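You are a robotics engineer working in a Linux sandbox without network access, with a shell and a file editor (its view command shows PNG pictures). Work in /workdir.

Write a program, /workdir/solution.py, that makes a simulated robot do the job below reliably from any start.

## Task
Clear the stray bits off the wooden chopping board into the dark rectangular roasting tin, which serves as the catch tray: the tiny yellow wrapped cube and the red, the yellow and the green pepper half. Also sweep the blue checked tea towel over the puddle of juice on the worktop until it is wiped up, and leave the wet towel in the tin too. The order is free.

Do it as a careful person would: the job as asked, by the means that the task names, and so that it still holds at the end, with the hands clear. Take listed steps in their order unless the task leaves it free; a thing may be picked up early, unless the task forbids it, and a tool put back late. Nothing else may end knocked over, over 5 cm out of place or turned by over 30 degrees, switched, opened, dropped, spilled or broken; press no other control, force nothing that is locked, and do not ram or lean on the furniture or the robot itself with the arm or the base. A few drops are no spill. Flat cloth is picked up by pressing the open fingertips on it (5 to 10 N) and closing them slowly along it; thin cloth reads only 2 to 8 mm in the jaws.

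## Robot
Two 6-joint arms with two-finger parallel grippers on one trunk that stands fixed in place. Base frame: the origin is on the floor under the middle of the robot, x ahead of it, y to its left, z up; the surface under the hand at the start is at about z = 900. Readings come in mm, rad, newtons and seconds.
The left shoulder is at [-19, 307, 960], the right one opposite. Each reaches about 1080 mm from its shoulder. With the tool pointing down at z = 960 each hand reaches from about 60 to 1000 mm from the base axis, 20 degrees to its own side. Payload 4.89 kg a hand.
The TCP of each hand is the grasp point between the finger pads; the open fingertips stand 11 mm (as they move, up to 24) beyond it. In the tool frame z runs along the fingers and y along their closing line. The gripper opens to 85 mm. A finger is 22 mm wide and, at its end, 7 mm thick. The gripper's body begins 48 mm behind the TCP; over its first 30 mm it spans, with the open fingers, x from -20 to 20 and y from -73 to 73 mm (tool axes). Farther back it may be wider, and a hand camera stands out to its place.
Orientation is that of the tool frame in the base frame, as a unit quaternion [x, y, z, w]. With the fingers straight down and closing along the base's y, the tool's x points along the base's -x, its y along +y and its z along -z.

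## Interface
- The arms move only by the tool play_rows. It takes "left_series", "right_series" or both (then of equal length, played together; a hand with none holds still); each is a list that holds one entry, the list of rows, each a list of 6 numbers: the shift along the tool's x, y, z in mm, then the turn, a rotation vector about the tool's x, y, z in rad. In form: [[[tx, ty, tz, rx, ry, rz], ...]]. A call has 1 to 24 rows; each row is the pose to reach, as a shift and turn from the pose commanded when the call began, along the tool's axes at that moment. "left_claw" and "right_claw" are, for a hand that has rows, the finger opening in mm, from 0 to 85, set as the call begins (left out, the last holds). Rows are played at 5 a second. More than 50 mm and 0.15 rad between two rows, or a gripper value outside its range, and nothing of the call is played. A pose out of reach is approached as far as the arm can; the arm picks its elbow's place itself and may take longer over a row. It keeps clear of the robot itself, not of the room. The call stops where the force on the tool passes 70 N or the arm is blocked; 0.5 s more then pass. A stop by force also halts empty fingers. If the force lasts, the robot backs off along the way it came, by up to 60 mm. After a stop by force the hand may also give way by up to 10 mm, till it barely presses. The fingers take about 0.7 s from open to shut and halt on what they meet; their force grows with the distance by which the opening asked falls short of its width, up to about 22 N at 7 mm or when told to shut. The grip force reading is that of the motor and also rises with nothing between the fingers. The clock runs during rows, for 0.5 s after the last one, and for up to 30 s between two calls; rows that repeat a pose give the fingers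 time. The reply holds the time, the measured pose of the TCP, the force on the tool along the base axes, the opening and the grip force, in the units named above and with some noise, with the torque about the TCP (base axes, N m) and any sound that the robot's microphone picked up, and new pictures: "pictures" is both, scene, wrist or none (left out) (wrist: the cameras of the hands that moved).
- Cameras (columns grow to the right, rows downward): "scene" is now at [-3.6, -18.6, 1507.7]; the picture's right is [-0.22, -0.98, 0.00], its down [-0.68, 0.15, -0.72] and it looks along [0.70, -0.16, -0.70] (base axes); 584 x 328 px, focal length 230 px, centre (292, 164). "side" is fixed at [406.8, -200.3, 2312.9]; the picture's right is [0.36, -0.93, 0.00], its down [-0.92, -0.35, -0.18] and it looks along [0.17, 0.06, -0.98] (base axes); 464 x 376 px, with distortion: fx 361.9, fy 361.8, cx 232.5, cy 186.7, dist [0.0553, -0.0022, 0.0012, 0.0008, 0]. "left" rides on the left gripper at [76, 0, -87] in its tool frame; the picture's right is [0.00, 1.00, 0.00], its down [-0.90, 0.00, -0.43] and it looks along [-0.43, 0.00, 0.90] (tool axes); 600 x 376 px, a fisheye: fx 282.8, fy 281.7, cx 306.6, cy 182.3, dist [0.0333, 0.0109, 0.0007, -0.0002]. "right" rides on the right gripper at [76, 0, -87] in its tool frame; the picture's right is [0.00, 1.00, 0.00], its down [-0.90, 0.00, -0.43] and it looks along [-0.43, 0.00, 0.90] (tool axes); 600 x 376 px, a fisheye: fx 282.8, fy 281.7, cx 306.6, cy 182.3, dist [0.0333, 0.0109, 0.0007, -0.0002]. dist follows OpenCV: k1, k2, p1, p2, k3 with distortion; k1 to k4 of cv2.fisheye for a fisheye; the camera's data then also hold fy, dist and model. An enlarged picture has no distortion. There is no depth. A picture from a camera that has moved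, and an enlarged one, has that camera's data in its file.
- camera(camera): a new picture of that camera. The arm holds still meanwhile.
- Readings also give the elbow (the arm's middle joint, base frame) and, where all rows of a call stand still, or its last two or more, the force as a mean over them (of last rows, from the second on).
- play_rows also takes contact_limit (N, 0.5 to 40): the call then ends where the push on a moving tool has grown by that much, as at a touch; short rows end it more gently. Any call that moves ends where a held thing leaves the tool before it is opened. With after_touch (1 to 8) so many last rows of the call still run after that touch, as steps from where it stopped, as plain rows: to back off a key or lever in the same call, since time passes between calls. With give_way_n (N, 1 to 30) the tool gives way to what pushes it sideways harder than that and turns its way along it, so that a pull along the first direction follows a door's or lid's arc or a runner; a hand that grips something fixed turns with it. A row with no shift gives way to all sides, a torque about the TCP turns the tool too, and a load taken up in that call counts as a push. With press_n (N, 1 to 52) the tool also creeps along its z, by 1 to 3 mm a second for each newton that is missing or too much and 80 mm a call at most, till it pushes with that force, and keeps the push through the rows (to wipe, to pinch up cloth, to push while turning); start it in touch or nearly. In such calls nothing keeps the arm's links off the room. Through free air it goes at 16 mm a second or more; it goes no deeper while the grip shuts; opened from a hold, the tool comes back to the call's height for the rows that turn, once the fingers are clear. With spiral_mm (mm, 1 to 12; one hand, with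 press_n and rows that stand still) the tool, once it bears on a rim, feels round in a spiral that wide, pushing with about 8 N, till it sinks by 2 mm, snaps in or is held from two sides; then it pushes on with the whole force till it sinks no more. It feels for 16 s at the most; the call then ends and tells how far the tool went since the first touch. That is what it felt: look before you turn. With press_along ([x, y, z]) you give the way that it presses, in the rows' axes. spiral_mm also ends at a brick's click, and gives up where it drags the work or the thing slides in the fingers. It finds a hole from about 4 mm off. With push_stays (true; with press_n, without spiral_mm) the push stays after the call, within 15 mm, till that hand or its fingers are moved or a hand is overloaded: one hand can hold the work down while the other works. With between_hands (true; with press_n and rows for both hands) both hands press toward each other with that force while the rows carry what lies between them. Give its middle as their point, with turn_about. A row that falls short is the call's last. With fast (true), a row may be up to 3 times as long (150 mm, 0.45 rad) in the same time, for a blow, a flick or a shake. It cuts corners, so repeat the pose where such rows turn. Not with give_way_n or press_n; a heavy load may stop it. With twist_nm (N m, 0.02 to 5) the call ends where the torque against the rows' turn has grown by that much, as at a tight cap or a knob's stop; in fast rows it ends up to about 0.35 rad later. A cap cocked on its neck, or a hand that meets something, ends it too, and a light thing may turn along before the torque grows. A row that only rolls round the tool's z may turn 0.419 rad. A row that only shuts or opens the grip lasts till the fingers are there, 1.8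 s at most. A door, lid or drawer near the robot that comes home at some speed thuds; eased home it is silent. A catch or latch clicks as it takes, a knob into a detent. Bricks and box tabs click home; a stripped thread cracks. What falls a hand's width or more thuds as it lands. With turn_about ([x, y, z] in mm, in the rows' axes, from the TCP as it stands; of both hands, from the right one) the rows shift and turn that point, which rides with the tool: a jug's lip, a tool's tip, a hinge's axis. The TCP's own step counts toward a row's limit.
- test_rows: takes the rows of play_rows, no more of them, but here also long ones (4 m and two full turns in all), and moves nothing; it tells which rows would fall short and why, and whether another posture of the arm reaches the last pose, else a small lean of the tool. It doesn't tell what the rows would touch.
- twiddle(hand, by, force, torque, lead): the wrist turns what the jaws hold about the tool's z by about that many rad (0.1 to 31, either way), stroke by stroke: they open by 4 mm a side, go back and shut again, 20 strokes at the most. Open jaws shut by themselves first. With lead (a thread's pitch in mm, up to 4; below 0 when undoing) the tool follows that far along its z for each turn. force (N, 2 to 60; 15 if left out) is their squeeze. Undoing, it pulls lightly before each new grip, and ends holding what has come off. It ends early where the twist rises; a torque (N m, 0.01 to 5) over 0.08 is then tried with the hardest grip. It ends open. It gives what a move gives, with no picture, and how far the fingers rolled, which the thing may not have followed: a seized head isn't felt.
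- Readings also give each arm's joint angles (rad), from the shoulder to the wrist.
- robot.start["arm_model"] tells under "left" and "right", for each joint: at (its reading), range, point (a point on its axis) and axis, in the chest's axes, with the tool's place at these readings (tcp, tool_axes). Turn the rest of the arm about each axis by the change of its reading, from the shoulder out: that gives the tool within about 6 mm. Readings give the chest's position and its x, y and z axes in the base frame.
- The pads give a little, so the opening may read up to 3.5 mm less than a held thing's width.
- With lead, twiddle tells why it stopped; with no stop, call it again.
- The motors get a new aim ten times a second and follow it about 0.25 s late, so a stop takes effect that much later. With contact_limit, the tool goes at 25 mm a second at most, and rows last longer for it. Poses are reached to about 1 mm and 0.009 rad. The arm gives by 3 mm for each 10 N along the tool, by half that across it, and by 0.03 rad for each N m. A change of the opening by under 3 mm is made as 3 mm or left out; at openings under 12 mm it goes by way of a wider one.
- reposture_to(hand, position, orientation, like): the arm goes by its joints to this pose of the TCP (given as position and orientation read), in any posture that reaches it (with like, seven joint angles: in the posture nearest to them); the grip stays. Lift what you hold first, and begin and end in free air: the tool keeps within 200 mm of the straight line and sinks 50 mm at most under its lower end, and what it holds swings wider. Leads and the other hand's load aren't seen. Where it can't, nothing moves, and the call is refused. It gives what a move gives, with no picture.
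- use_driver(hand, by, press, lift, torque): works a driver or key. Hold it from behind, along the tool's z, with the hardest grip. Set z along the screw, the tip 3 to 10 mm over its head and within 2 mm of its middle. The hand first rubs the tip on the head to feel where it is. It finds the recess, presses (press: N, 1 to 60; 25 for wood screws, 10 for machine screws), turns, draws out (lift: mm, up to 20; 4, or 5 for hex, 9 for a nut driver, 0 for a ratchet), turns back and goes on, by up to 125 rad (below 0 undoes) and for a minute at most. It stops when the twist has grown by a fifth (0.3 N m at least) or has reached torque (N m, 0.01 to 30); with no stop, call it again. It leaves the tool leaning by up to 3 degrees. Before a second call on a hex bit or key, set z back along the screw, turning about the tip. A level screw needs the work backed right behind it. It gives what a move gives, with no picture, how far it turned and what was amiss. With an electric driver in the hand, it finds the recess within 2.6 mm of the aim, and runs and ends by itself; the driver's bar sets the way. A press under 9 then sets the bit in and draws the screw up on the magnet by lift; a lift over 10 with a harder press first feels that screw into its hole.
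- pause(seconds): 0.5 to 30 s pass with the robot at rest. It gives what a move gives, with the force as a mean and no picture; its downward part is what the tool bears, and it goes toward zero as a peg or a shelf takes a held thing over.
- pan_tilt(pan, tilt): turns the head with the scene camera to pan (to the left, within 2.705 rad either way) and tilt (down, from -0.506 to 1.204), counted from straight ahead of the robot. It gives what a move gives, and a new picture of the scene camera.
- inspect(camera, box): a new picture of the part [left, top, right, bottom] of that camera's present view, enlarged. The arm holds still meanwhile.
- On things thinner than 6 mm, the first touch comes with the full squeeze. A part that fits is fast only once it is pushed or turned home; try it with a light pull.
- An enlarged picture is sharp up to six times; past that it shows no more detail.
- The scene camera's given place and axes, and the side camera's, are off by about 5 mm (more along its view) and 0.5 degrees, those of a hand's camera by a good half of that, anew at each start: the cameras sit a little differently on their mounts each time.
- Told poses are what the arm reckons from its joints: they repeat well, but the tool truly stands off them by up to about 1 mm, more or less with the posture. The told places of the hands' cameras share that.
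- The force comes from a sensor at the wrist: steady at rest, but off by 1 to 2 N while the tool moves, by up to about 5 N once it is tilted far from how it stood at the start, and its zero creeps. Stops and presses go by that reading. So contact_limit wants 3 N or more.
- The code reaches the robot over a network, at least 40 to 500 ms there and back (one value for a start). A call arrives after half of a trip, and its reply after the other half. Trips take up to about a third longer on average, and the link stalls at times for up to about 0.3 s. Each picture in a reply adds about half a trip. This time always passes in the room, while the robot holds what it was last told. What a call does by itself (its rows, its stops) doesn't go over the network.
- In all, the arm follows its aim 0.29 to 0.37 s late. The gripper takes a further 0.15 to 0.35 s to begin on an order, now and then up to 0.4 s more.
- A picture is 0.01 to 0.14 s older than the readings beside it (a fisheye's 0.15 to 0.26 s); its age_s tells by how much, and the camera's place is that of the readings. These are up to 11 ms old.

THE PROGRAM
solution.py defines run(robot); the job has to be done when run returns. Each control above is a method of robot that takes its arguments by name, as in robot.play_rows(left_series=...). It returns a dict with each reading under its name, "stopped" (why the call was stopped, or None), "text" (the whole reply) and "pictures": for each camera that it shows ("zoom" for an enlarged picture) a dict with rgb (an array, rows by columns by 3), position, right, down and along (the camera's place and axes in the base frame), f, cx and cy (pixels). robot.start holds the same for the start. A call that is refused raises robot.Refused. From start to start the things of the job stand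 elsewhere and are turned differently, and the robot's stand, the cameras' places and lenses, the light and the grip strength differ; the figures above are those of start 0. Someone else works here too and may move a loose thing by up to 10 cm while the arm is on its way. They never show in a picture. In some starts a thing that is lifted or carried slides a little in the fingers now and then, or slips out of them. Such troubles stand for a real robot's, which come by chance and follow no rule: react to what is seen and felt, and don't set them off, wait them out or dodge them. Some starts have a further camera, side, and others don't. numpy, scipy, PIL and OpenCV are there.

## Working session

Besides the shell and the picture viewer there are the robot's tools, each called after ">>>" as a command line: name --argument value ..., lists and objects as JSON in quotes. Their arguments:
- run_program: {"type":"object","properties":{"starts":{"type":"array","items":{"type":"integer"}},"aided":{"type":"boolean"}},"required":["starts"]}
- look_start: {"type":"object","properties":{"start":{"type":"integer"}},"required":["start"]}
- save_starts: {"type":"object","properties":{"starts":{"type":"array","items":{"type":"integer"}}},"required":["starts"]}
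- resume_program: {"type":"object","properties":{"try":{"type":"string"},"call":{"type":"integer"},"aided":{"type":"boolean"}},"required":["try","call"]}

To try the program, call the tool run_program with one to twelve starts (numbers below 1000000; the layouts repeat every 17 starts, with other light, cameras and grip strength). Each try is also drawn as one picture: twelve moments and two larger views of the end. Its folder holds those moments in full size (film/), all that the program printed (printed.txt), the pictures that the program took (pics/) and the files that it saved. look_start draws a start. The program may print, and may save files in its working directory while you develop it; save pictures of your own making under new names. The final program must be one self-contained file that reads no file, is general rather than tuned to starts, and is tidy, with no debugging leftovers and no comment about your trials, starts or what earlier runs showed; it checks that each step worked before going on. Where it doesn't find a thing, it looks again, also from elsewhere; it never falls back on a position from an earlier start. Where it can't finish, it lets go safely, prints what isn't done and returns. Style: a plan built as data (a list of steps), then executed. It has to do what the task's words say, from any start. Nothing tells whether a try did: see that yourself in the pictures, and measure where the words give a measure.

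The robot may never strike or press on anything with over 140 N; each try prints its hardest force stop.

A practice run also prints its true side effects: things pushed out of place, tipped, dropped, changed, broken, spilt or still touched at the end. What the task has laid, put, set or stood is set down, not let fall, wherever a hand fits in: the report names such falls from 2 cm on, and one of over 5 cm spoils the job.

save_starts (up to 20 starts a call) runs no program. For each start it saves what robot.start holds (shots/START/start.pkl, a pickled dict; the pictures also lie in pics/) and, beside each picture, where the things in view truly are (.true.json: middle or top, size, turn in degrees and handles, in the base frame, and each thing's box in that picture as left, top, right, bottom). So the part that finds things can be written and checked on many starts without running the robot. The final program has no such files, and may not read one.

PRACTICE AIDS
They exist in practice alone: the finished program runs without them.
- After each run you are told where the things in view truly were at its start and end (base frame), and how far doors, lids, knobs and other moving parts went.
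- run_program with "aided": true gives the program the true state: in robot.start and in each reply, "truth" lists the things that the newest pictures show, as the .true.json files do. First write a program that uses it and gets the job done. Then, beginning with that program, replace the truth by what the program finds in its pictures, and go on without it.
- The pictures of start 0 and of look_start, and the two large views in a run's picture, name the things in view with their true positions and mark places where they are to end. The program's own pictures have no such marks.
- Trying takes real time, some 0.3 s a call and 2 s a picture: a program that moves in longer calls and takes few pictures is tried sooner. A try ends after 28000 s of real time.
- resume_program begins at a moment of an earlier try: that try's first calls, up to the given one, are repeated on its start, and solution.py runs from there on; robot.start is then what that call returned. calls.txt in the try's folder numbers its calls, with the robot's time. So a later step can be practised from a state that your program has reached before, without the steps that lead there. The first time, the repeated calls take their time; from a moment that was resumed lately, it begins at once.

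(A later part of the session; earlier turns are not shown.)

```bash
cd /workdir && ls runs && cat runs/007_start8/printed.txt | cut -c1-400 | head -120
```

```text
002_start0
003_start0
004_start0
005_start1
005_start10
005_start14
005_start2
005_start3
005_start8
007_start1
007_start8
== move the left hand aside
 t 3.1 [380.4, 300.2, 1290.2] yaw 0 F -0.3 op 85.3  
== find the things
 t 5.9 [400.1, -459.4, 1320.2] yaw 0 F -0.1 op 85.3 {'right_claw': 85.0} 
== calibrate the hand camera
 t 11.0 [458.0, -761.9, 1149.7] yaw 0 F 0.4 op 85.3 {'right_claw': 85.0} 
 t 15.2 [457.0, -761.3, 1120.3] yaw -63 F 0.3 op 85.3 {'right_claw': 85.0} 
 t 19.3 [525.8, -760.9, 1107.4] yaw 0 F -0.8 op 85.3 {'right_claw': 85.0} 
 t 23.7 [433.7, -806.8, 1174.8] yaw 63 F -0.1 op 85.3 {'right_claw': 85.0} 
   # ('calibration', ([2.9653, -0.7772, 3.0181, -0.0018, 0.0067, 0.0009], np.float64(899.9)))
== measure the tin
 t 28.4 [427.6, -355.6, 1250.8] yaw 0 F 0.3 op 85.3 {'right_claw': 85.0} 
   # ('tin', array([ 431., -355.]), 90)
== measure the board
 t 35.4 [738.2, -412.2, 1250.0] yaw 0 F 0.0 op 85.3 {'right_claw': 85.0} 
   # (Rectangle(centre=array([ 747.06132829, -400.8192403 ]), angle=np.float64(1.7758330566682148), size=(367.0, 248.0)), {'towel': array([ 610.44500157, -790.86681291]), 'yellow pepper half': array([ 773.9133882 , -285.96718885]), 'red pepper half': array([ 690.213293  , -435.10207336]), 'yellow cube': array([ 664.0687928 , -343.53950192]), 'green pepper half': array([ 821.30539754, -397.95506733
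== put the yellow cube in the tin
 t 38.7 [664.0, -342.5, 1250.0] yaw 0 F -0.1 op 85.3 {'right_claw': 85.0} 
   # {'yellow cube': [665.0, -344.0], 'red pepper half': [691.0, -435.0], 'yellow pepper half': [775.0, -286.0], 'green pepper half': [823.0, -399.0]}
 t 42.6 [665.2, -343.8, 1045.0] yaw 54 F 0.3 op 47.3 {'right_claw': 47.22270802567935} 
   # {'yellow cube': [665.0, -344.0]}
   # Grasp(centre=array([ 664.77901004, -343.54358175]), yaw=np.float64(0.9424777960769379), width=np.float64(25.29555090847176), opening=np.float64(47.29555090847176), z=np.float64(944.3607019089801), cost=np.float64(8.089016910828118))
 t 44.7 [664.8, -343.6, 1030.1] yaw 54 F 0.5 op 47.3 {'right_claw': 47.29555090847176} 
 t 50.0 [664.8, -343.6, 944.0] yaw 54 F 0.5 op 47.3 {'contact_limit': 4.0} 
 t 52.6 [664.8, -343.6, 944.4] yaw 54 F 1.3 op 16.9 {'right_claw': 0.0} 
 t 55.2 [665.1, -343.5, 1020.0] yaw 54 F -0.7 op 16.9  
 t 58.5 [478.8, -439.9, 1020.3] yaw 0 F 0.0 op 16.9  
   # ('head', (array([ 431., -355.]), 91))
 t 65.0 [479.6, -440.2, 930.6] yaw 1 F 0.9 op 16.9 {'contact_limit': 4.0} stopped in row 11 (right hand): the force on the tool changed by as much as was asked; the commanded pose now 
 t 67.2 [479.5, -440.2, 930.6] yaw 1 F 0.7 op 32.8 {'right_claw': 32.9} 
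 t 69.8 [479.9, -440.3, 1020.0] yaw 1 F -0.3 op 32.8  
 t 72.9 [430.6, -355.3, 1249.8] yaw 0 F -0.4 op 84.8 {'right_claw': 85.0} 
   # ('tin', array([ 430., -354.]), 91)
   # {'yellow cube': [479.0, -440.0]}
== put the red pepper half in the tin
 t 77.0 [690.5, -434.2, 1249.6] yaw 0 F -0.1 op 84.8 {'right_claw': 85.0} 
   # {'red pepper half': [691.0, -435.0], 'yellow pepper half': [774.0, -287.0], 'green pepper half': [822.0, -398.0]}
 t 80.6 [688.4, -438.5, 1046.0] yaw -36 F 0.5 op 84.8 {'right_claw': 85.0} 
   # {'red pepper half': [691.0, -435.0]}
   # Grasp(centre=array([ 689.35416188, -437.80711942]), yaw=np.float64(-0.6283185307179586), width=np.float64(64.30114468807515), opening=85.0, z=np.float64(942.0571776553386), cost=np.float64(23.20573816692367))
 t 82.6 [689.5, -437.2, 1030.5] yaw -36 F 0.2 op 84.8 {'right_claw': 85.0} 
 t 88.0 [689.2, -437.0, 942.4] yaw -36 F 0.3 op 84.8 {'contact_limit': 4.0} 
 t 91.3 [688.9, -437.2, 944.5] yaw -36 F 4.6 op 52.8 {'right_claw': 0.0} 
 t 93.9 [689.1, -436.9, 1017.9] yaw -36 F -0.8 op 52.5  
 t 97.8 [383.0, -441.8, 1020.2] yaw 1 F -0.2 op 52.5  
   # ('head', (array([ 431., -355.]), 91))
 t 104.2 [384.6, -441.0, 931.0] yaw 1 F 0.6 op 52.5 {'contact_limit': 4.0} stopped in row 11 (right hand): the force on the tool changed by as much as was asked; the commanded pose now 
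 t 106.6 [384.6, -440.9, 931.0] yaw 1 F 0.5 op 69.2 {'right_claw': 68.5} 
 t 109.3 [383.5, -441.2, 1019.6] yaw 1 F -0.1 op 69.2  
 t 112.3 [429.7, -354.5, 1250.5] yaw 0 F -0.2 op 85.3 {'right_claw': 85.0} 
   # ('tin', array([ 431., -354.]), 91)
   # {'yellow cube': [479.0, -441.0], 'red pepper half': [384.0, -439.0]}
== put the yellow pepper half in the tin
 t 116.6 [773.6, -284.3, 1249.4] yaw 0 F 0.0 op 85.3 {'right_claw': 85.0} 
   # {'yellow pepper half': [775.0, -285.0], 'green pepper half': [813.0, -411.0]}
 t 121.5 [774.5, -289.3, 1044.3] yaw -90 F 0.5 op 85.3 {'right_claw': 85.0} 
   # {'yellow pepper half': [776.0, -285.0]}
   # Grasp(centre=array([ 775.541293  , -288.95856654]), yaw=np.float64(-1.5707963267948966), width=np.float64(68.00218984304627), opening=85.0, z=np.float64(941.1087848343772), cost=np.float64(25.540671928274712))
 t 123.6 [775.7, -289.2, 1029.9] yaw -90 F 0.5 op 85.3 {'right_claw': 85.0} 
 t 129.0 [775.7, -289.0, 941.1] yaw -90 F 0.7 op 85.3 {'contact_limit': 4.0} 
 t 132.1 [775.4, -289.0, 943.8] yaw -90 F 6.2 op 54.1 {'right_claw': 0.0} 
 t 135.6 [775.1, -288.9, 1016.6] yaw -90 F -0.8 op 52.5  
 t 139.6 [478.0, -267.4, 1019.6] yaw 0 F -0.3 op 52.5  
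   # ('head', (array([ 430., -355.]), 91))
 t 146.1 [478.2, -267.8, 930.5] yaw 1 F 1.2 op 52.0 {'contact_limit': 4.0} stopped in row 11 (right hand): the force on the tool changed by as much as was asked; the commanded pose now 
 t 148.5 [478.1, -267.7, 930.6] yaw 1 F 0.5 op 68.1 {'right_claw': 68.0} 
 t 151.2 [477.7, -267.6, 1019.4] yaw 1 F -0.2 op 68.1  
 t 154.2 [430.5, -353.7, 1250.2] yaw 0 F -0.3 op 84.8 {'right_claw': 85.0} 
   # ('tin', array([ 430., -354.]), 91)
   # {'yellow cube': [479.0, -440.0], 'red pepper half': [383.0, -438.0], 'yellow pepper half': [473.0, -267.0]}
== put the green pepper half in the tin
 t 158.4 [793.7, -393.6, 1249.0] yaw 0 F 0.7 op 84.8 {'right_claw': 85.0} 
 t 159.6 [795.2, -394.7, 1248.5] yaw 0 F 0.4 op 84.8  
   # {'green pepper half': [821.0, -398.0]}
 t 163.1 [815.8, -396.0, 1044.8] yaw 24 F 0.4 op 84.8 {'right_claw': 85.0} 
   # {'green pepper half': [822.0, -397.0]}
   # Grasp(centre=array([ 817.27890485, -395.54989236]), yaw=np.float64(0.4188790204786391), width=np.float64(71.42434877657698), opening=85.0, z=np.float64(940.23185660766), cost=np.float64(29.81244427898626))
 t 165.2 [817.3, -395.4, 1030.0] yaw 24 F 0.8 op 84.8 {'right_claw': 85.0} 
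 t 170.6 [817.8, -395.2, 940.1] yaw 24 F 0.6 op 84.8 {'contact_limit': 4.0} 
 t 173.1 [817.8, -395.8, 943.4] yaw 24 F 6.7 op 54.3 {'right_claw': 0.0} 
 t 176.3 [817.3, -395.4, 1016.3] yaw 24 F -1.1 op 52.8  
 t 181.4 [380.5, -268.0, 1020.0] yaw 1 F -0.5 op 52.5  
   # ('head', (array([ 433., -355.]), 92))
 t 187.8 [382.0, -268.8, 930.5] yaw 1 F 0.9 op 52.5 {'contact_limit': 4.0} stopped in row 12 (right hand): the force on the tool changed by as much as was asked; the commanded pose now 
 t 190.2 [382.0, -268.8, 930.5] yaw 1 F 0.5 op 68.4 {'right_claw': 68.5} 
 t 192.8 [381.2, -268.8, 1020.2] yaw 1 F 0.0 op 68.4  
 t 195.9 [431.2, -354.6, 1249.2] yaw 0 F -0.4 op 85.3 {'right_claw': 85.0} 
   # ('tin', array([ 430., -354.]), 91)
   # {'yellow cube': [479.0, -441.0], 'red pepper half': [383.0, -438.0], 'yellow pepper half': [473.0, -267.0], 'green pepper half': [383.0, -269.0]}
== wipe up the puddle
 t 200.8 [512.3, -791.6, 1234.9] yaw 0 F 1.0 op 85.3 {'right_claw': 85.0} 
   # ('towel', array([ 686., -778.]), -2, 46252.0)
 t 203.6 [588.9, -777.4, 1234.6] yaw 0 F 0.9 op 85.3 {'right_claw': 85.0} 
   # ('towel', array([ 728., -778.]), -2, 64936.0)
 t 205.8 [630.4, -777.5, 1235.1] yaw 0 F 0.7 op 85.3 {'right_claw': 85.0} 
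   # ('towel', array([ 732., -779.]), -2, 66880.0)
 t 209.2 [730.8, -779.1, 1045.0] yaw -2 F 0.5 op 85.3 {'right_claw': 85.0} 
 t 211.2 [731.5, -778.5, 970.2] yaw -2 F 0.5 op 85.3  
 t 215.5 [732.0, -778.6, 914.2] yaw -3 F 1.9 op 85.3 {'contact_limit': 4.0} stopped in row 10 (right hand): the force on the tool changed by as much as was asked; the commanded pose now 
 t 217.3 [731.8, -778.8, 913.3] yaw -3 F 8.0 op 85.5 {'press_n': 7, 'right_claw': 85.0} 
 t 219.8 [732.4, -779.0, 917.7] yaw -3 F 7.6 op 73.6 {'press_n': 7, 'right_claw': 74.0} 
 t 222.2 [732.6, -779.1, 921.0] yaw -3 F 7.4 op 61.6 {'press_n': 7, 'right_claw': 62.0} 
 t 224.8 [732.1, -779.2, 924.3] yaw -2 F 7.3 op 46.0 {'press_n': 7, 'right_claw': 48.0} 
 t 227.4 [732.6, -779.3, 926.2] yaw -2 F 7.2 op 30.7 {'press_n': 7, 'right_claw': 32.0} 
 t 230.6 [732.2, -779.5, 926.8] yaw -2 F 7.2 op 19.2 {'press_n': 7, 'right_claw': 16.0} 
 t 232.5 [732.4, -779.4, 927.0] yaw -2 F 7.4 op 14.0 {'press_n': 7, 'right_claw': 0.0} 
 t 236.3 [525.1, -786.5, 927.1] yaw -2 F 6.2 op 14.0 {'press_n': 6} 
 t 239.1 [405.6, -774.2, 927.3] yaw -2 F 5.2 op 14.0 {'press_n': 6} 
 t 241.7 [525.7, -760.8, 927.2] yaw -2 F 6.9 op 13.5 {'press_n': 6} 
 t 244.3 [411.3, -746.7, 927.1] yaw -2 F 6.1 op 14.0 {'press_n': 6} 
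 t 247.0 [527.0, -733.8, 927.1] yaw -2 F 5.4 op 13.5 {'press_n': 6} 
 t 249.6 [413.5, -720.4, 927.3] yaw -2 F 6.5 op 13.5 {'press_n': 6} 
 t 252.6 [550.0, -760.5, 927.1] yaw -2 F 7.1 op 13.5 {'press_n': 6} 
 t 257.5 [550.6, -760.7, 1237.6] yaw -2 F -1.2 op 13.5  
 t 262.9 [430.5, -353.7, 1240.6] yaw 0 F -0.3 op 13.5  
   # ('juice', 0.0)
== leave the towel in the tin
 t 268.0 [430.0, -354.4, 1239.8] yaw 91 F -0.7 op 4.7  
   # ('head', (array([ 433., -354.]), 92))
 t 272.8 [429.9, -353.4, 1030.5] yaw 91 F 0.5 op 4.7  
```

```bash
cd /workdir && grep -E "right_claw': 0|Grasp|==" runs/007_start1/printed.txt | cut -c1-260; ls runs/007_start8 runs/007_start1; head -c 2500 runs/007_start8/calls.txt; grep -n -i -E "claw|grasp" runs/003_start0/printed.txt | head -40 | cut -c1-250
```

```text
== move the left hand aside
== find the things
== calibrate the hand camera
== measure the tin
== measure the board
== put the yellow cube in the tin
   # Grasp(centre=array([ 612.81206245, -167.11297081]), yaw=np.float64(-0.15707963267948974), width=np.float64(34.36451798777985), opening=np.float64(56.36451798777985), z=np.float64(944.5466921515726), cost=np.float64(31.62320061065004))
 t 44.1 [612.5, -167.1, 945.3] yaw -9 F 1.3 op 28.1 {'right_claw': 0.0} 
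== put the red pepper half in the tin
   # Grasp(centre=array([ 684.77867277, -312.97959735]), yaw=np.float64(0.26179938779914935), width=np.float64(63.25217552025484), opening=85.0, z=np.float64(943.2374836135297), cost=np.float64(23.624256988248145))
 t 77.6 [684.5, -313.4, 945.2] yaw 15 F 3.4 op 55.5 {'right_claw': 0.0} 
== put the yellow pepper half in the tin
   # Grasp(centre=array([ 684.86588965, -179.05103668]), yaw=np.float64(0.05235987755982982), width=np.float64(67.44207228999338), opening=85.0, z=np.float64(942.1638225662842), cost=np.float64(28.086156700161634))
 t 112.5 [685.6, -179.2, 944.4] yaw 3 F 4.7 op 59.2 {'right_claw': 0.0} 
== put the green pepper half in the tin
   # Grasp(centre=array([ 776.67775146, -242.80621866]), yaw=np.float64(-0.20943951023931956), width=np.float64(72.94591688994441), opening=85.0, z=np.float64(940.6174868346172), cost=np.float64(42.56717506644599))
 t 148.2 [777.7, -242.5, 942.6] yaw -12 F 4.3 op 66.4 {'right_claw': 0.0} 
== wipe up the puddle
 t 199.6 [684.7, -677.2, 927.4] yaw -2 F 7.1 op 12.8 {'press_n': 7, 'right_claw': 0.0} 
== leave the towel in the tin
== withdraw the hand
runs/007_start1:
calls.txt
film
film.png
pics
printed.txt
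solution.py

runs/007_start8:
calls.txt
film
film.png
pics
printed.txt
solution.py
1 3.1 s play_rows
2 5.9 s play_rows
3 6.3 s camera
4 11.0 s play_rows
5 11.4 s inspect
6 15.2 s play_rows
7 15.5 s inspect
8 19.3 s play_rows
9 19.7 s inspect
10 23.7 s play_rows
11 24.1 s inspect
12 28.4 s play_rows
13 28.7 s inspect
14 30.9 s pan_tilt
15 31.4 s camera
16 35.4 s play_rows
17 35.7 s inspect
18 38.7 s play_rows
19 39.1 s inspect
20 42.6 s play_rows
21 43.0 s inspect
22 44.7 s play_rows
23 50.0 s play_rows
24 52.6 s play_rows
25 55.2 s play_rows
26 58.5 s play_rows
27 58.8 s camera
28 65.0 s play_rows
29 67.2 s play_rows
30 69.8 s play_rows
31 72.9 s play_rows
32 73.2 s inspect
33 77.0 s play_rows
34 77.4 s inspect
35 80.6 s play_rows
36 80.9 s inspect
37 82.6 s play_rows
38 88.0 s play_rows
39 91.3 s play_rows
40 93.9 s play_rows
41 97.8 s play_rows
42 98.1 s camera
43 104.2 s play_rows
44 106.6 s play_rows
45 109.3 s play_rows
46 112.3 s play_rows
47 112.7 s inspect
48 116.6 s play_rows
49 117.0 s inspect
50 121.5 s play_rows
51 121.9 s inspect
52 123.6 s play_rows
53 129.0 s play_rows
54 132.1 s play_rows
55 135.6 s play_rows
56 139.6 s play_rows
57 140.0 s camera
58 146.1 s play_rows
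59 148.5 s play_rows
60 151.2 s play_rows
61 154.2 s play_rows
62 154.5 s inspect
63 158.4 s play_rows
64 159.6 s play_rows
65 160.0 s inspect
66 163.1 s play_rows
67 163.5 s inspect
68 165.2 s play_rows
69 170.6 s play_rows
70 173.1 s play_rows
71 176.3 s play_rows
72 181.4 s play_rows
73 181.8 s camera
74 187.8 s play_rows
75 190.2 s play_rows
76 192.8 s play_rows
77 195.9 s play_rows
78 196.2 s inspect
79 200.8 s play_rows
80 201.2 s inspect
81 203.6 s play_rows
82 203.9 s inspect
83 205.8 s play_rows
84 206.2 s inspect
85 209.2 s play_rows
86 211.2 s play_rows
87 215.5 s play_rows
88 217.3 s play_rows
89 219.8 s play_rows
90 222.2 s play_rows
91 224.8 s play_rows
92 227.4 s play_rows
93 230.6 s play_rows
94 232.5 s play_rows
95 236.3 s play_rows
96 239.1 s play_rows
97 241.7 s play_rows
98 244.3 s play_rows
99 247.0 s play_rows
100 249.6 s play_rows
101 252.6 s play_rows
102 257.5 s play_rows
103 262.9 s play_rows
104 263.3 s inspect
105 268.0 s play_rows
106 268.3 s camera
107 272.8 s play_rows
108 277.5 s play_rows
109 279.9 s play_rows
110 282.4 s play_rows
111 284.8 s play_rows
112 289.1 s play_rows
113 289.4 s inspect
114 291.5 s play_rows
10:left_grasp_force: 0.1
18:right_grasp_force: 0.4
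40:left_grasp_force: 0.1
49:right_grasp_force: 9.8
```

View /workdir/runs/007_start8/film.png

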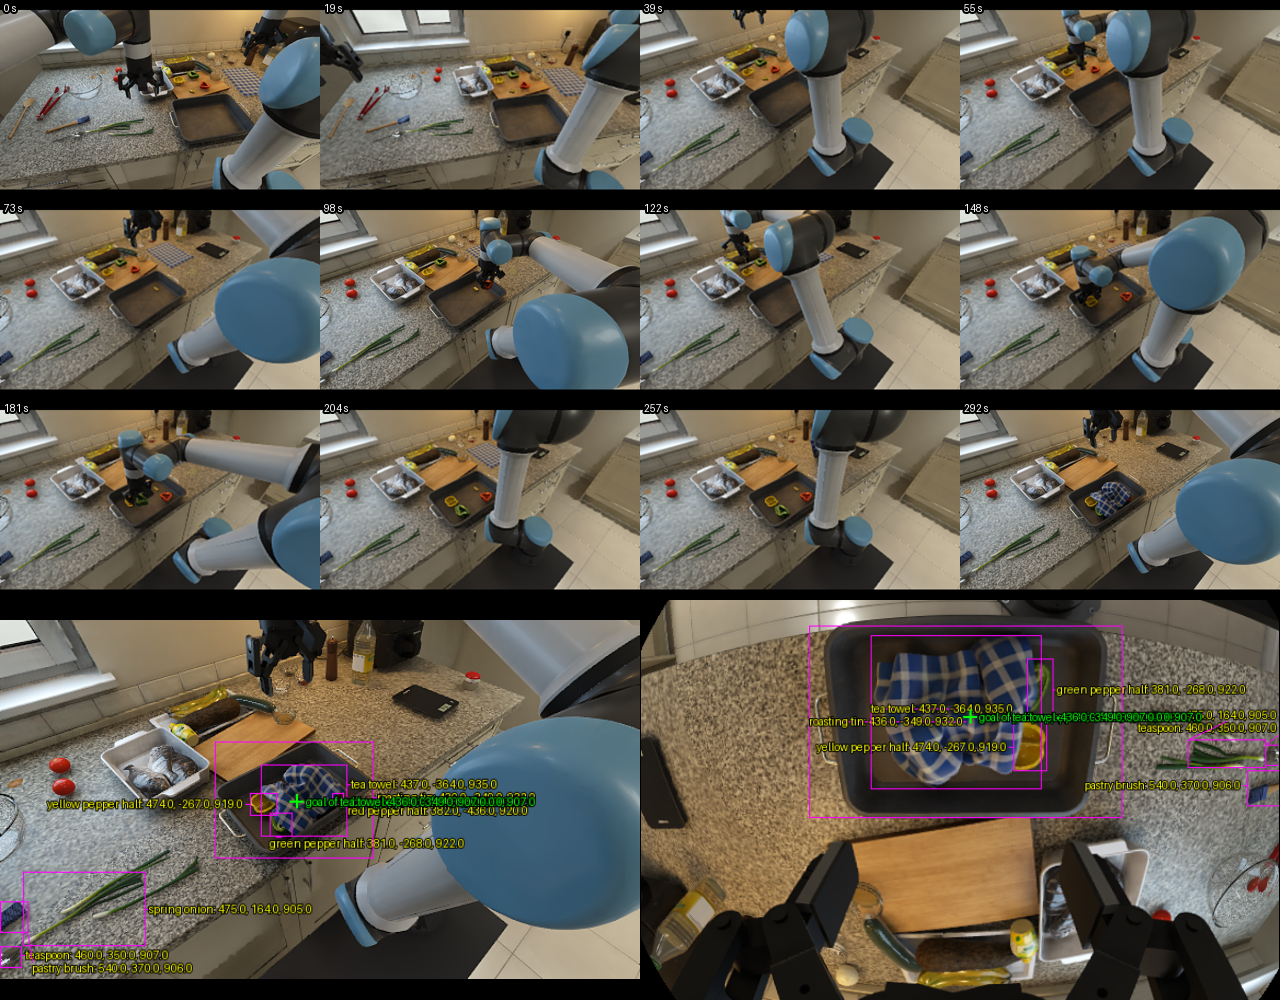

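```bash
cd /workdir && cat dev/base.py && cp solution.py dev/v007.py && cat > dev/e20.py <<'EOF'
import numpy as np
def run(robot):
    r = robot.start
    print('start', r['right_position'], r['right_opening'], r['right_grasp_force'])
    still = [[[0,0,0,0,0,0]]*3]
    ask = 79
    while ask > 56:
        r = robot.play_rows(right_series=still, right_claw=ask)
        print(ask, 't', r['t'], r['right_position'], 'op', r['right_opening'], 'g', r['right_grasp_force'], 'F', r['right_contact_force'], r['stopped'])
        ask -= 3.2
    r = robot.play_rows(right_series=[[[0,0,-k*10,0,0,0] for k in range(1,9)]])
    print('lift', 't', r['t'], r['right_position'], 'op', r['right_opening'], 'g', r['right_grasp_force'], 'F', r['right_contact_force'], r['stopped'])
    print(r['text'])
EOF
cp dev/e20.py solution.py
```

```text
import math, pickle
import cv2
import numpy as np
from scipy.spatial.transform import Rotation as Rot

DOWN = Rot.from_quat([0, 1, 0, 0])

def attitude(yaw=0.0, pitch=0.0):
    return Rot.from_euler('z', yaw) * Rot.from_euler('y', pitch) * DOWN

def project(pic, P):
    d = np.asarray(P, float) - pic['position']
    x, y, z = d @ pic['right'], d @ pic['down'], d @ pic['along']
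    fx, fy = pic['f'], pic.get('fy', pic['f'])
    if pic.get('model') == 'fisheye':
        r = np.hypot(x, y) + 1e-9
        t = np.arctan2(r, z)
        k = pic['dist']
        s = t * (1 + k[0]*t**2 + k[1]*t**4 + k[2]*t**6 + k[3]*t**8) / r
        return fx*x*s + pic['cx'], fy*y*s + pic['cy']
    z = np.maximum(z, 1e-6)
    return fx*x/z + pic['cx'], fy*y/z + pic['cy']

class Hand:
    def __init__(s, robot):
        s.robot = robot; s.last = robot.start; s.n = 0
    @property
    def p(s): return np.array(s.last['right_position'], float)
    @property
    def R(s): return Rot.from_quat(s.last['right_orientation'])
    def play(s, poses, claw=None, **kw):
        p, R = s.p, s.R
        rows = [[*map(float, R.inv().apply(q - p)), *map(float, (R.inv()*Q).as_rotvec())] for q, Q in poses]
        if claw is not None: kw['right_claw'] = float(claw)
        s.last = s.robot.play_rows(right_series=[rows], **kw)
        r = s.last
        print('t', r['t'], 'p', r['right_position'], 'F', r['right_contact_force'], 'op', r['right_opening'], 'g', r['right_grasp_force'], 'stop', r['stopped'])
        return r
    def path(s, pts, Q=None, step=45.0, turn=0.13):
        Q = s.R if Q is None else Q
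        pts = [s.p] + [np.array(q, float) for q in pts]
        L = np.r_[0, np.cumsum([np.linalg.norm(b-a) for a, b in zip(pts, pts[1:])])]
        rv = (s.R.inv()*Q).as_rotvec()
        n = max(1, math.ceil(L[-1]/step), math.ceil(np.linalg.norm(rv)/turn))
        out = []
        for k in range(1, n+1):
            q = np.array([np.interp(L[-1]*k/n, L, [a[i] for a in pts]) for i in range(3)])
            out.append((q, s.R*Rot.from_rotvec(rv*k/n)))
        return out
    def go(s, p, Q=None, step=45.0, claw=None, hold=0, pictures=None, **kw):
        poses = s.path([p], Q, step)
        poses += [poses[-1]]*hold
        while poses:
            chunk, poses = poses[:24], poses[24:]
            k = dict(kw)
            if pictures and not poses: k['pictures'] = pictures
            r = s.play(chunk, claw, **k)
            if r['stopped']: break
        return r
    def save(s, r, tag):
        s.n += 1
        pickle.dump(r, open(f'{s.n:02d}_{tag}.pkl', 'wb'))
```

>>> resume_program --try "007_start8" --call 38

```text
start 8: the program ran to its end; ended at 105 s after 9 calls; force stops 0; side effects: stock cube broken; red pepper is still touched; picture: runs/008_start8/film.png
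truly, at the start (base frame, mm): green pepper half middle [817.0, -395.0, 936.0], turned -148.0 degrees; roasting tin middle [436.0, -349.0, 932.0], turned -90.0 degrees; red pepper half middle [690.0, -431.0, 934.0], turned -149.0 degrees; yellow pepper half middle [776.0, -284.0, 933.0], turned 176.0 degrees; stock cube middle [665.0, -343.0, 923.0], turned -127.0 degrees; tea towel middle [740.0, -782.0, 903.0], its own corners [[903.0, -902.0, 901.0], [901.0, -897.0, 903.0], [894.0, -898.0, 904.0], [889.0, -898.0, 906.0]], 26% lying open; spring onion middle [430.0, 48.0, 904.0], turned -90.0 degrees; spring onion middle [502.0, 97.0, 904.0], turned -90.0 degrees; spring onion middle [475.0, 164.0, 905.0], turned -90.0 degrees; oil bowl middle [767.0, -545.0, 937.0], turned -90.0 degrees; chopping board middle [748.0, -400.0, 909.0], turned -78.0 degrees
truly, at the end (base frame, mm): green pepper half middle [817.0, -395.0, 936.0], turned -148.0 degrees; roasting tin middle [436.0, -349.0, 932.0], turned -90.0 degrees; red pepper half middle [690.0, -431.0, 1013.0], turned -148.0 degrees; yellow pepper half middle [776.0, -284.0, 933.0], turned 176.0 degrees; stock cube middle [479.0, -439.0, 909.0], turned -179.0 degrees; tea towel middle [740.0, -782.0, 903.0], its own corners [[903.0, -902.0, 901.0], [901.0, -897.0, 903.0], [894.0, -898.0, 904.0], [889.0, -898.0, 906.0]], 26% lying open; chopping board middle [748.0, -400.0, 909.0], turned -78.0 degrees; oil bowl middle [767.0, -545.0, 937.0], turned -90.0 degrees; wrapped cucumber middle [926.0, -509.0, 937.0], turned -158.0 degrees; yam middle [946.0, -330.0, 943.0], turned -95.0 degrees; lemon juice bottle middle [891.0, -224.0, 946.0], turned -79.0 degrees; sea bream middle [762.0, -152.0, 920.0]; serving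 platter middle [1001.0, -346.0, 910.0], turned -85.0 degrees; bottle cap middle [942.0, -213.0, 951.0], turned -79.0 degrees; top sea bream middle [837.0, -124.0, 928.0]; plantain middle [1036.0, -358.0, 937.0], turned -85.0 degrees
truly, parts that move: kitchen scale tare button slides from 0 (shut) to 2 (open) mm: -0 at the start, -0 to -0 on the way, -0 at the end; right middle cupboard door turns from 0 (shut) to 108 (open) degrees: 0 at the start, 0 to 0 on the way, 0 at the end
start [688.9, -437.1, 942.5] 84.8 0.1
79 t 90.0 [688.9, -437.0, 942.6] op 78.8 g 0.1 F [0.0, -0.1, 0.6] None
75.8 t 91.7 [688.9, -437.0, 942.6] op 75.9 g 0.0 F [0.0, 0.2, 0.7] None
72.6 t 93.3 [688.9, -437.0, 942.6] op 72.8 g 0.1 F [0.2, -0.3, 0.5] None
69.39999999999999 t 94.9 [688.9, -437.0, 942.6] op 69.9 g 0.0 F [0.1, -0.2, 0.7] None
66.19999999999999 t 96.6 [688.9, -437.0, 942.6] op 66.0 g 0.0 F [0.3, -0.1, 0.3] None
62.999999999999986 t 98.2 [688.9, -437.0, 942.6] op 62.9 g 0.1 F [0.0, -0.2, 0.5] None
59.79999999999998 t 99.8 [688.9, -437.0, 942.8] op 60.8 g 2.2 F [0.0, 0.0, 1.3] None
56.59999999999998 t 102.6 [688.9, -437.4, 943.2] op 58.5 g 10.1 F [0.3, -0.1, 2.9] None
lift t 105.2 [688.9, -437.4, 1021.9] op 58.5 g 8.7 F [0.1, 0.0, -1.1] None
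t: 105.2
left_position: [380.5, 300.1, 1290.0]
left_orientation: [0.0, 1.0, 0.0, 0.0]
left_contact_force: [-0.5, 0.0, 0.3]
left_moment: [-0.01, -0.05, 0.0]
left_opening: 85.3
left_grasp_force: 0.1
left_joint angles: [-0.044, -0.332, 0.0, 1.454, 1.122, 1.571, -0.045]
left_elbow: [-77.8, 407.0, 1362.0]
right_position: [688.9, -437.4, 1021.9]
right_orientation: [0.308, 0.951, 0.003, -0.002]
right_contact_force: [0.1, 0.0, -1.1]
right_moment: [0.01, 0.02, -0.01]
right_opening: 58.5
right_grasp_force: 8.7
right_joint angles: [-0.244, 0.325, 0.0, 1.499, 1.822, 1.566, 0.382]
right_elbow: [193.0, -445.8, 1363.0]
right joints allow a turn about the tool's z of: [2.618, -3.316]
chest position: [-0.0, 0.0, 960.0]
chest axes: [[1.0, 0.0, 0.0], [0.0, 1.0, 0.0], [0.0, 0.0, 1.0]]
head pan, tilt: [-0.689, 0.829]
```

```bash
cd /workdir && cat > dev/e21.py <<'EOF'
import numpy as np
def run(robot):
    r = robot.start
    print('start', r['right_position'], r['right_opening'], r['right_grasp_force'])
    still = [[[0,0,0,0,0,0]]*1]
    ask = r['right_opening'] - 14
    while ask > 8:
        r = robot.play_rows(right_series=still, right_claw=ask)
        print(round(ask,1), 't', r['t'], r['right_position'], 'op', r['right_opening'], 'g', r['right_grasp_force'], 'F', r['right_contact_force'], r['stopped'])
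        ask -= 3.05
    r = robot.play_rows(right_series=still, right_claw=0)
    print(0, 't', r['t'], r['right_position'], 'op', r['right_opening'], 'g', r['right_grasp_force'], 'F', r['right_contact_force'], r['stopped'])
    r = robot.play_rows(right_series=[[[0,0,-k*10,0,0,0] for k in range(1,9)]])
    print('lift', 't', r['t'], r['right_position'], 'op', r['right_opening'], 'g', r['right_grasp_force'], 'F', r['right_contact_force'], r['stopped'])
EOF
cp dev/e21.py solution.py; sed -n 15,30p runs/007_start1/calls.txt; grep -n -A8 "yellow cube in" runs/007_start1/printed.txt | cut -c1-200
```

```text
15 26.1 s camera
16 29.6 s play_rows
17 29.7 s inspect
18 32.5 s play_rows
19 32.6 s inspect
20 35.4 s play_rows
21 35.5 s inspect
22 36.8 s play_rows
23 41.8 s play_rows
24 44.1 s play_rows
25 46.5 s play_rows
26 49.6 s play_rows
27 49.7 s camera
28 55.4 s play_rows
29 57.3 s play_rows
30 59.7 s play_rows
17:== put the yellow cube in the tin
18- t 32.5 [611.3, -165.5, 1250.3] yaw 0 F -0.2 op 85.2 {'right_claw': 85.0} 
19-   # {'yellow cube': [613.0, -166.0], 'red pepper half': [683.0, -309.0], 'yellow pepper half': [680.0, -178.0]}
20- t 35.4 [613.4, -165.2, 1046.0] yaw -6 F 0.2 op 57.2 {'right_claw': 57.29054099468257} 
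21-   # {'yellow cube': [613.0, -167.0]}
22-   # Grasp(centre=array([ 612.81206245, -167.11297081]), yaw=np.float64(-0.15707963267948974), width=np.float64(34.36451798777985), opening=np.float64(56.36451798777985), z=np.float64(944.546692151
23- t 36.8 [613.4, -167.6, 1030.7] yaw -9 F 0.0 op 57.2 {'right_claw': 56.36451798777985} 
24- t 41.8 [612.5, -167.1, 944.8] yaw -9 F 0.2 op 57.2 {'contact_limit': 4.0} 
25- t 44.1 [612.5, -167.1, 945.3] yaw -9 F 1.3 op 28.1 {'right_claw': 0.0} 
```

>>> resume_program --try "007_start8" --call 23

```text
start 8: the program ran to its end; ended at 71 s after 11 calls; force stops 0; side effects: stock cube broken; stock cube is still touched; picture: runs/009_start8/film.png
truly, at the start (base frame, mm): green pepper half middle [817.0, -395.0, 936.0], turned -148.0 degrees; roasting tin middle [436.0, -349.0, 932.0], turned -90.0 degrees; red pepper half middle [690.0, -431.0, 934.0], turned -149.0 degrees; yellow pepper half middle [776.0, -284.0, 933.0], turned 176.0 degrees; stock cube middle [665.0, -343.0, 923.0], turned -127.0 degrees; tea towel middle [740.0, -782.0, 903.0], its own corners [[903.0, -902.0, 901.0], [901.0, -897.0, 903.0], [894.0, -898.0, 904.0], [889.0, -898.0, 906.0]], 26% lying open; spring onion middle [430.0, 48.0, 904.0], turned -90.0 degrees; spring onion middle [502.0, 97.0, 904.0], turned -90.0 degrees; spring onion middle [475.0, 164.0, 905.0], turned -90.0 degrees; oil bowl middle [767.0, -545.0, 937.0], turned -90.0 degrees; chopping board middle [748.0, -400.0, 909.0], turned -78.0 degrees
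truly, at the end (base frame, mm): green pepper half middle [817.0, -395.0, 936.0], turned -148.0 degrees; roasting tin middle [436.0, -349.0, 932.0], turned -90.0 degrees; red pepper half middle [690.0, -431.0, 934.0], turned -149.0 degrees; yellow pepper half middle [776.0, -284.0, 933.0], turned 176.0 degrees; stock cube middle [664.0, -343.0, 1004.0], turned -125.0 degrees; tea towel middle [740.0, -782.0, 903.0], its own corners [[903.0, -902.0, 901.0], [901.0, -897.0, 903.0], [894.0, -898.0, 904.0], [889.0, -898.0, 906.0]], 26% lying open; chopping board middle [748.0, -400.0, 909.0], turned -78.0 degrees; sea bream middle [762.0, -152.0, 920.0]; oil bowl middle [767.0, -545.0, 937.0], turned -90.0 degrees; lemon juice bottle middle [891.0, -224.0, 946.0], turned -79.0 degrees; baking dish middle [795.0, -104.0, 931.0], turned -82.0 degrees; yam middle [946.0, -330.0, 943.0], turned -95.0 degrees; top sea bream middle [837.0, -124.0, 928.0]; bottle cap middle [942.0, -213.0, 951.0], turned -79.0 degrees; sea bream middle [775.0, -60.0, 919.0]; wrapped cucumber middle [926.0, -509.0, 937.0], turned -158.0 degrees
truly, parts that move: kitchen scale tare button slides from 0 (shut) to 2 (open) mm: -0 at the start, -0 to -0 on the way, -0 at the end
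start [664.6, -343.5, 944.0] 47.3 0.1
33.3 t 51.6 [664.6, -343.5, 944.0] op 33.3 g 0.0 F [-0.2, -0.1, 0.5] None
30.2 t 53.5 [664.6, -343.5, 944.0] op 29.9 g 0.1 F [-0.2, -0.1, 0.5] None
27.2 t 55.4 [664.6, -343.5, 944.0] op 27.3 g 0.0 F [0.0, 0.1, 0.6] None
24.1 t 57.2 [664.6, -343.5, 944.0] op 24.4 g 0.1 F [0.1, 0.1, 0.5] None
21.1 t 59.2 [664.6, -343.5, 944.1] op 22.9 g 8.9 F [-0.2, -0.1, 0.5] None
18.0 t 61.5 [664.6, -343.5, 944.1] op 21.6 g 17.1 F [0.1, -0.1, 0.7] None
15.0 t 63.7 [664.5, -343.5, 944.2] op 19.5 g 22.8 F [0.0, -0.1, 0.4] None
11.9 t 65.6 [664.6, -343.5, 944.3] op 17.7 g 34.2 F [-0.1, -0.1, 0.5] None
8.9 t 66.8 [664.6, -343.5, 944.3] op 17.7 g 33.8 F [0.0, -0.2, 0.5] None
0 t 68.0 [664.6, -343.5, 944.3] op 17.7 g 33.7 F [-0.2, -0.2, 0.7] None
lift t 70.7 [664.2, -343.4, 1024.7] op 17.7 g 34.2 F [-0.2, -0.5, -0.4] None
```

```bash
cd /workdir; ls -l --time-style=full-iso runs/007_start8/ runs/007_start1 runs/008_start8 runs/009_start8 dev/e20.py dev/e21.py | cut -c30-; ls -l --time-style=full-iso runs/007_start8/pics/*.png | cut -c30- | head -50; nproc
```

```text
 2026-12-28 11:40:16.231650538 +0000 dev/e20.py
 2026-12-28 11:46:39.231681370 +0000 dev/e21.py



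260 1970-01-01 00:00:00.000000000 +0000 calls.txt
096 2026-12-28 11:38:39.219658422 +0000 film
424 1970-01-01 00:00:00.000000000 +0000 film.png
096 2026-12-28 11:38:16.106953049 +0000 pics
287 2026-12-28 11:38:19.211657465 +0000 printed.txt
219 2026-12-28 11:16:12.371244592 +0000 solution.py



287 1970-01-01 00:00:00.000000000 +0000 calls.txt
096 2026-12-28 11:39:10.755659930 +0000 film
424 1970-01-01 00:00:00.000000000 +0000 film.png
096 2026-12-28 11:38:45.485598536 +0000 pics
372 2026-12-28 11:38:49.423658910 +0000 printed.txt
219 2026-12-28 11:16:19.808243034 +0000 solution.py



898 1970-01-01 00:00:00.000000000 +0000 calls.txt
096 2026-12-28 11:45:58.367679416 +0000 film
866 1970-01-01 00:00:00.000000000 +0000 film.png
569 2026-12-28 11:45:01.735676709 +0000 printed.txt
693 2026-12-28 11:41:24.514071567 +0000 solution.py



645 1970-01-01 00:00:00.000000000 +0000 calls.txt
096 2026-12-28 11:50:36.331692704 +0000 film
933 1970-01-01 00:00:00.000000000 +0000 film.png
849 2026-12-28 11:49:52.059690588 +0000 printed.txt
907 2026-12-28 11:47:24.995228985 +0000 solution.py
68 1970-01-01 00:00:00.000000000 +0000 runs/007_start8/pics/000_left.png
03 1970-01-01 00:00:00.000000000 +0000 runs/007_start8/pics/000_right.png
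57 1970-01-01 00:00:00.000000000 +0000 runs/007_start8/pics/000_scene.png
03 1970-01-01 00:00:00.000000000 +0000 runs/007_start8/pics/000_side.png
57 1970-01-01 00:00:00.000000000 +0000 runs/007_start8/pics/004_right.png
18 1970-01-01 00:00:00.000000000 +0000 runs/007_start8/pics/007_zoom.png
54 1970-01-01 00:00:00.000000000 +0000 runs/007_start8/pics/009_zoom.png
32 1970-01-01 00:00:00.000000000 +0000 runs/007_start8/pics/012_zoom.png
67 1970-01-01 00:00:00.000000000 +0000 runs/007_start8/pics/014_zoom.png
00 1970-01-01 00:00:00.000000000 +0000 runs/007_start8/pics/017_zoom.png
34 1970-01-01 00:00:00.000000000 +0000 runs/007_start8/pics/018_scene.png
24 1970-01-01 00:00:00.000000000 +0000 runs/007_start8/pics/019_scene.png
15 1970-01-01 00:00:00.000000000 +0000 runs/007_start8/pics/021_zoom.png
27 1970-01-01 00:00:00.000000000 +0000 runs/007_start8/pics/024_zoom.png
55 1970-01-01 00:00:00.000000000 +0000 runs/007_start8/pics/026_zoom.png
82 1970-01-01 00:00:00.000000000 +0000 runs/007_start8/pics/035_scene.png
91 1970-01-01 00:00:00.000000000 +0000 runs/007_start8/pics/042_zoom.png
61 1970-01-01 00:00:00.000000000 +0000 runs/007_start8/pics/044_zoom.png
12 1970-01-01 00:00:00.000000000 +0000 runs/007_start8/pics/047_zoom.png
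58 1970-01-01 00:00:00.000000000 +0000 runs/007_start8/pics/055_scene.png
93 1970-01-01 00:00:00.000000000 +0000 runs/007_start8/pics/062_zoom.png
16 1970-01-01 00:00:00.000000000 +0000 runs/007_start8/pics/064_zoom.png
39 1970-01-01 00:00:00.000000000 +0000 runs/007_start8/pics/067_zoom.png
35 1970-01-01 00:00:00.000000000 +0000 runs/007_start8/pics/075_scene.png
46 1970-01-01 00:00:00.000000000 +0000 runs/007_start8/pics/081_zoom.png
26 1970-01-01 00:00:00.000000000 +0000 runs/007_start8/pics/085_zoom.png
14 1970-01-01 00:00:00.000000000 +0000 runs/007_start8/pics/087_zoom.png
13 1970-01-01 00:00:00.000000000 +0000 runs/007_start8/pics/095_scene.png
42 1970-01-01 00:00:00.000000000 +0000 runs/007_start8/pics/101_zoom.png
00 1970-01-01 00:00:00.000000000 +0000 runs/007_start8/pics/103_zoom.png
90 1970-01-01 00:00:00.000000000 +0000 runs/007_start8/pics/106_zoom.png
32 1970-01-01 00:00:00.000000000 +0000 runs/007_start8/pics/108_zoom.png
78 1970-01-01 00:00:00.000000000 +0000 runs/007_start8/pics/132_zoom.png
30 1970-01-01 00:00:00.000000000 +0000 runs/007_start8/pics/134_scene.png
67 1970-01-01 00:00:00.000000000 +0000 runs/007_start8/pics/142_zoom.png
2
```

```bash
cd /workdir && sed -n 120,140p runs/007_start8/printed.txt | cut -c1-300; echo; grep -v "^ t" runs/007_start1/printed.txt | cut -c1-260 | head -70; tail -32 runs/007_start1/printed.txt | cut -c1-200
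```

```text
 t 272.8 [429.9, -353.4, 1030.5] yaw 91 F 0.5 op 4.7  
 t 277.5 [431.2, -353.9, 950.3] yaw 91 F 3.1 op 4.7 {'contact_limit': 5} stopped in row 8 (right hand): the force on the tool changed by as much as was asked; the commanded pose now l
 t 279.9 [430.4, -354.7, 949.6] yaw 91 F 0.3 op 60.8 {'right_claw': 60.0} 
 t 282.4 [429.8, -354.6, 1020.6] yaw 91 F -0.6 op 60.8  
 t 284.8 [429.4, -354.4, 1119.7] yaw 91 F -0.2 op 60.8  
 t 289.1 [430.2, -354.0, 1249.4] yaw 0 F -0.7 op 85.3 {'right_claw': 85.0} 
   # ('tin', array([ 431., -354.]), 91)
== withdraw the hand
 t 291.5 [430.3, -353.8, 1250.1] yaw 0 F -0.7 op 85.3 {'right_claw': 85.0} 
............................................................................................................................................................................................................................................................................................................

== move the left hand aside
== find the things
== calibrate the hand camera
   # ('calibration', ([-0.6228, 1.0845, 0.3429, 0.0006, -0.0012, 0.0012], np.float64(900.8)))
== measure the tin
   # ('tin', array([ 387., -256.]), 91)
== measure the board
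   # (Rectangle(centre=array([ 697.75423143, -299.12558865]), angle=np.float64(1.7727753767356944), size=(367.0, 248.0)), {'towel': array([ 635.55785222, -650.40983607]), 'red pepper half': array([ 683.23008086, -309.5558814 ]), 'yellow pepper half': array([ 6
== put the yellow cube in the tin
   # {'yellow cube': [613.0, -166.0], 'red pepper half': [683.0, -309.0], 'yellow pepper half': [680.0, -178.0]}
   # {'yellow cube': [613.0, -167.0]}
   # Grasp(centre=array([ 612.81206245, -167.11297081]), yaw=np.float64(-0.15707963267948974), width=np.float64(34.36451798777985), opening=np.float64(56.36451798777985), z=np.float64(944.5466921515726), cost=np.float64(31.62320061065004))
   # ('head', (array([ 387., -255.]), 92))
   # ('tin', array([ 388., -256.]), 92)
   # {'yellow cube': [436.0, -340.0]}
== put the red pepper half in the tin
   # {'red pepper half': [683.0, -309.0], 'yellow pepper half': [680.0, -178.0], 'green pepper half': [778.0, -238.0]}
   # {'red pepper half': [684.0, -309.0]}
   # Grasp(centre=array([ 684.77867277, -312.97959735]), yaw=np.float64(0.26179938779914935), width=np.float64(63.25217552025484), opening=85.0, z=np.float64(943.2374836135297), cost=np.float64(23.624256988248145))
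   # ('head', (array([ 387., -256.]), 91))
   # ('tin', array([ 387., -256.]), 92)
   # {'yellow cube': [436.0, -340.0], 'red pepper half': [342.0, -340.0]}
== put the yellow pepper half in the tin
   # {'yellow pepper half': [680.0, -178.0], 'green pepper half': [777.0, -239.0]}
   # {'yellow pepper half': [681.0, -179.0]}
   # Grasp(centre=array([ 684.86588965, -179.05103668]), yaw=np.float64(0.05235987755982982), width=np.float64(67.44207228999338), opening=85.0, z=np.float64(942.1638225662842), cost=np.float64(28.086156700161634))
   # ('head', (array([ 386., -256.]), 92))
   # ('tin', array([ 387., -256.]), 92)
   # {'yellow cube': [436.0, -340.0], 'red pepper half': [341.0, -340.0], 'yellow pepper half': [426.0, -166.0]}
== put the green pepper half in the tin
   # {'yellow cube': [919.0, -98.0], 'green pepper half': [775.0, -239.0]}
   # {'green pepper half': [777.0, -240.0]}
   # Grasp(centre=array([ 776.67775146, -242.80621866]), yaw=np.float64(-0.20943951023931956), width=np.float64(72.94591688994441), opening=85.0, z=np.float64(940.6174868346172), cost=np.float64(42.56717506644599))
   # ('head', (array([ 382., -257.]), 90))
   # ('tin', array([ 388., -256.]), 92)
   # {'yellow cube': [436.0, -340.0], 'red pepper half': [342.0, -340.0], 'yellow pepper half': [426.0, -166.0], 'green pepper half': [333.0, -169.0]}
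== wipe up the puddle
   # ('towel', array([ 683., -677.]), -2, 67832.0)
   # ('towel', array([ 684., -677.]), -2, 68660.0)
   # ('juice', 0.0)
== leave the towel in the tin
   # ('head', (array([ 385., -256.]), 91))
   # ('tin', array([ 388., -256.]), 92)
== withdraw the hand
....................................................................................................................................................................................................................................................................
 t 180.2 [683.9, -677.4, 970.5] yaw -2 F -0.4 op 85.2  
 t 184.2 [685.1, -676.8, 914.8] yaw -2 F 1.7 op 85.2 {'contact_limit': 4.0} stopped in row 10 (right hand): the force on the tool changed by as much as was asked; the commanded pose now 
 t 185.8 [685.1, -677.0, 913.9] yaw -2 F 6.2 op 85.6 {'press_n': 7, 'right_claw': 85.0} 
 t 187.7 [685.2, -676.8, 918.0] yaw -2 F 6.2 op 75.2 {'press_n': 7, 'right_claw': 74.0} 
 t 190.0 [685.2, -677.5, 921.4] yaw -2 F 7.2 op 62.8 {'press_n': 7, 'right_claw': 62.0} 
 t 192.4 [684.9, -676.8, 924.3] yaw -2 F 7.4 op 48.4 {'press_n': 7, 'right_claw': 48.0} 
 t 194.7 [685.5, -676.8, 926.5] yaw -2 F 7.3 op 32.8 {'press_n': 7, 'right_claw': 32.0} 
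 t 197.7 [684.5, -677.5, 927.4] yaw -2 F 7.2 op 15.9 {'press_n': 7, 'right_claw': 16.0} 
 t 199.6 [684.7, -677.2, 927.4] yaw -2 F 7.1 op 12.8 {'press_n': 7, 'right_claw': 0.0} 
 t 203.2 [475.8, -686.0, 928.6] yaw -2 F 4.9 op 6.0 {'press_n': 6} 
 t 205.5 [357.1, -674.6, 928.8] yaw -2 F 5.5 op 6.0 {'press_n': 6} 
 t 207.8 [476.7, -658.4, 928.8] yaw -2 F 5.7 op 5.2 {'press_n': 6} 
 t 210.2 [360.6, -647.3, 928.6] yaw -2 F 6.1 op 5.2 {'press_n': 6} 
 t 212.5 [479.3, -631.6, 928.7] yaw -2 F 5.8 op 5.2 {'press_n': 6} 
 t 214.9 [364.2, -620.0, 928.8] yaw -2 F 5.9 op 5.2 {'press_n': 6} 
 t 217.6 [501.3, -659.0, 928.7] yaw -2 F 5.8 op 5.2 {'press_n': 6} 
 t 222.2 [501.0, -658.5, 1238.3] yaw -2 F -1.4 op 5.2  
 t 227.3 [388.5, -255.6, 1240.9] yaw 0 F -0.8 op 5.2  
   # ('juice', 0.0)
== leave the towel in the tin
 t 231.6 [388.8, -255.8, 1241.1] yaw 91 F -1.0 op 4.8  
   # ('head', (array([ 385., -256.]), 91))
 t 235.9 [388.5, -254.8, 1030.8] yaw 92 F -0.3 op 4.8  
 t 240.6 [388.4, -256.1, 946.8] yaw 91 F 1.9 op 4.8 {'contact_limit': 5} stopped in row 10 (right hand): the force on the tool changed by as much as was asked; the commanded pose now 
 t 243.0 [388.4, -255.8, 946.0] yaw 91 F -0.4 op 59.6 {'right_claw': 60.0} 
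 t 245.1 [387.8, -256.0, 1020.9] yaw 91 F -0.6 op 59.6  
 t 247.3 [387.7, -256.7, 1120.8] yaw 91 F -0.3 op 59.6  
 t 251.2 [387.9, -256.5, 1250.4] yaw 0 F -0.4 op 85.2 {'right_claw': 85.0} 
   # ('tin', array([ 388., -256.]), 92)
== withdraw the hand
 t 253.0 [387.8, -256.5, 1251.6] yaw 0 F -0.4 op 85.2 {'right_claw': 85.0} 
........................................................................................................................................................................................................
```

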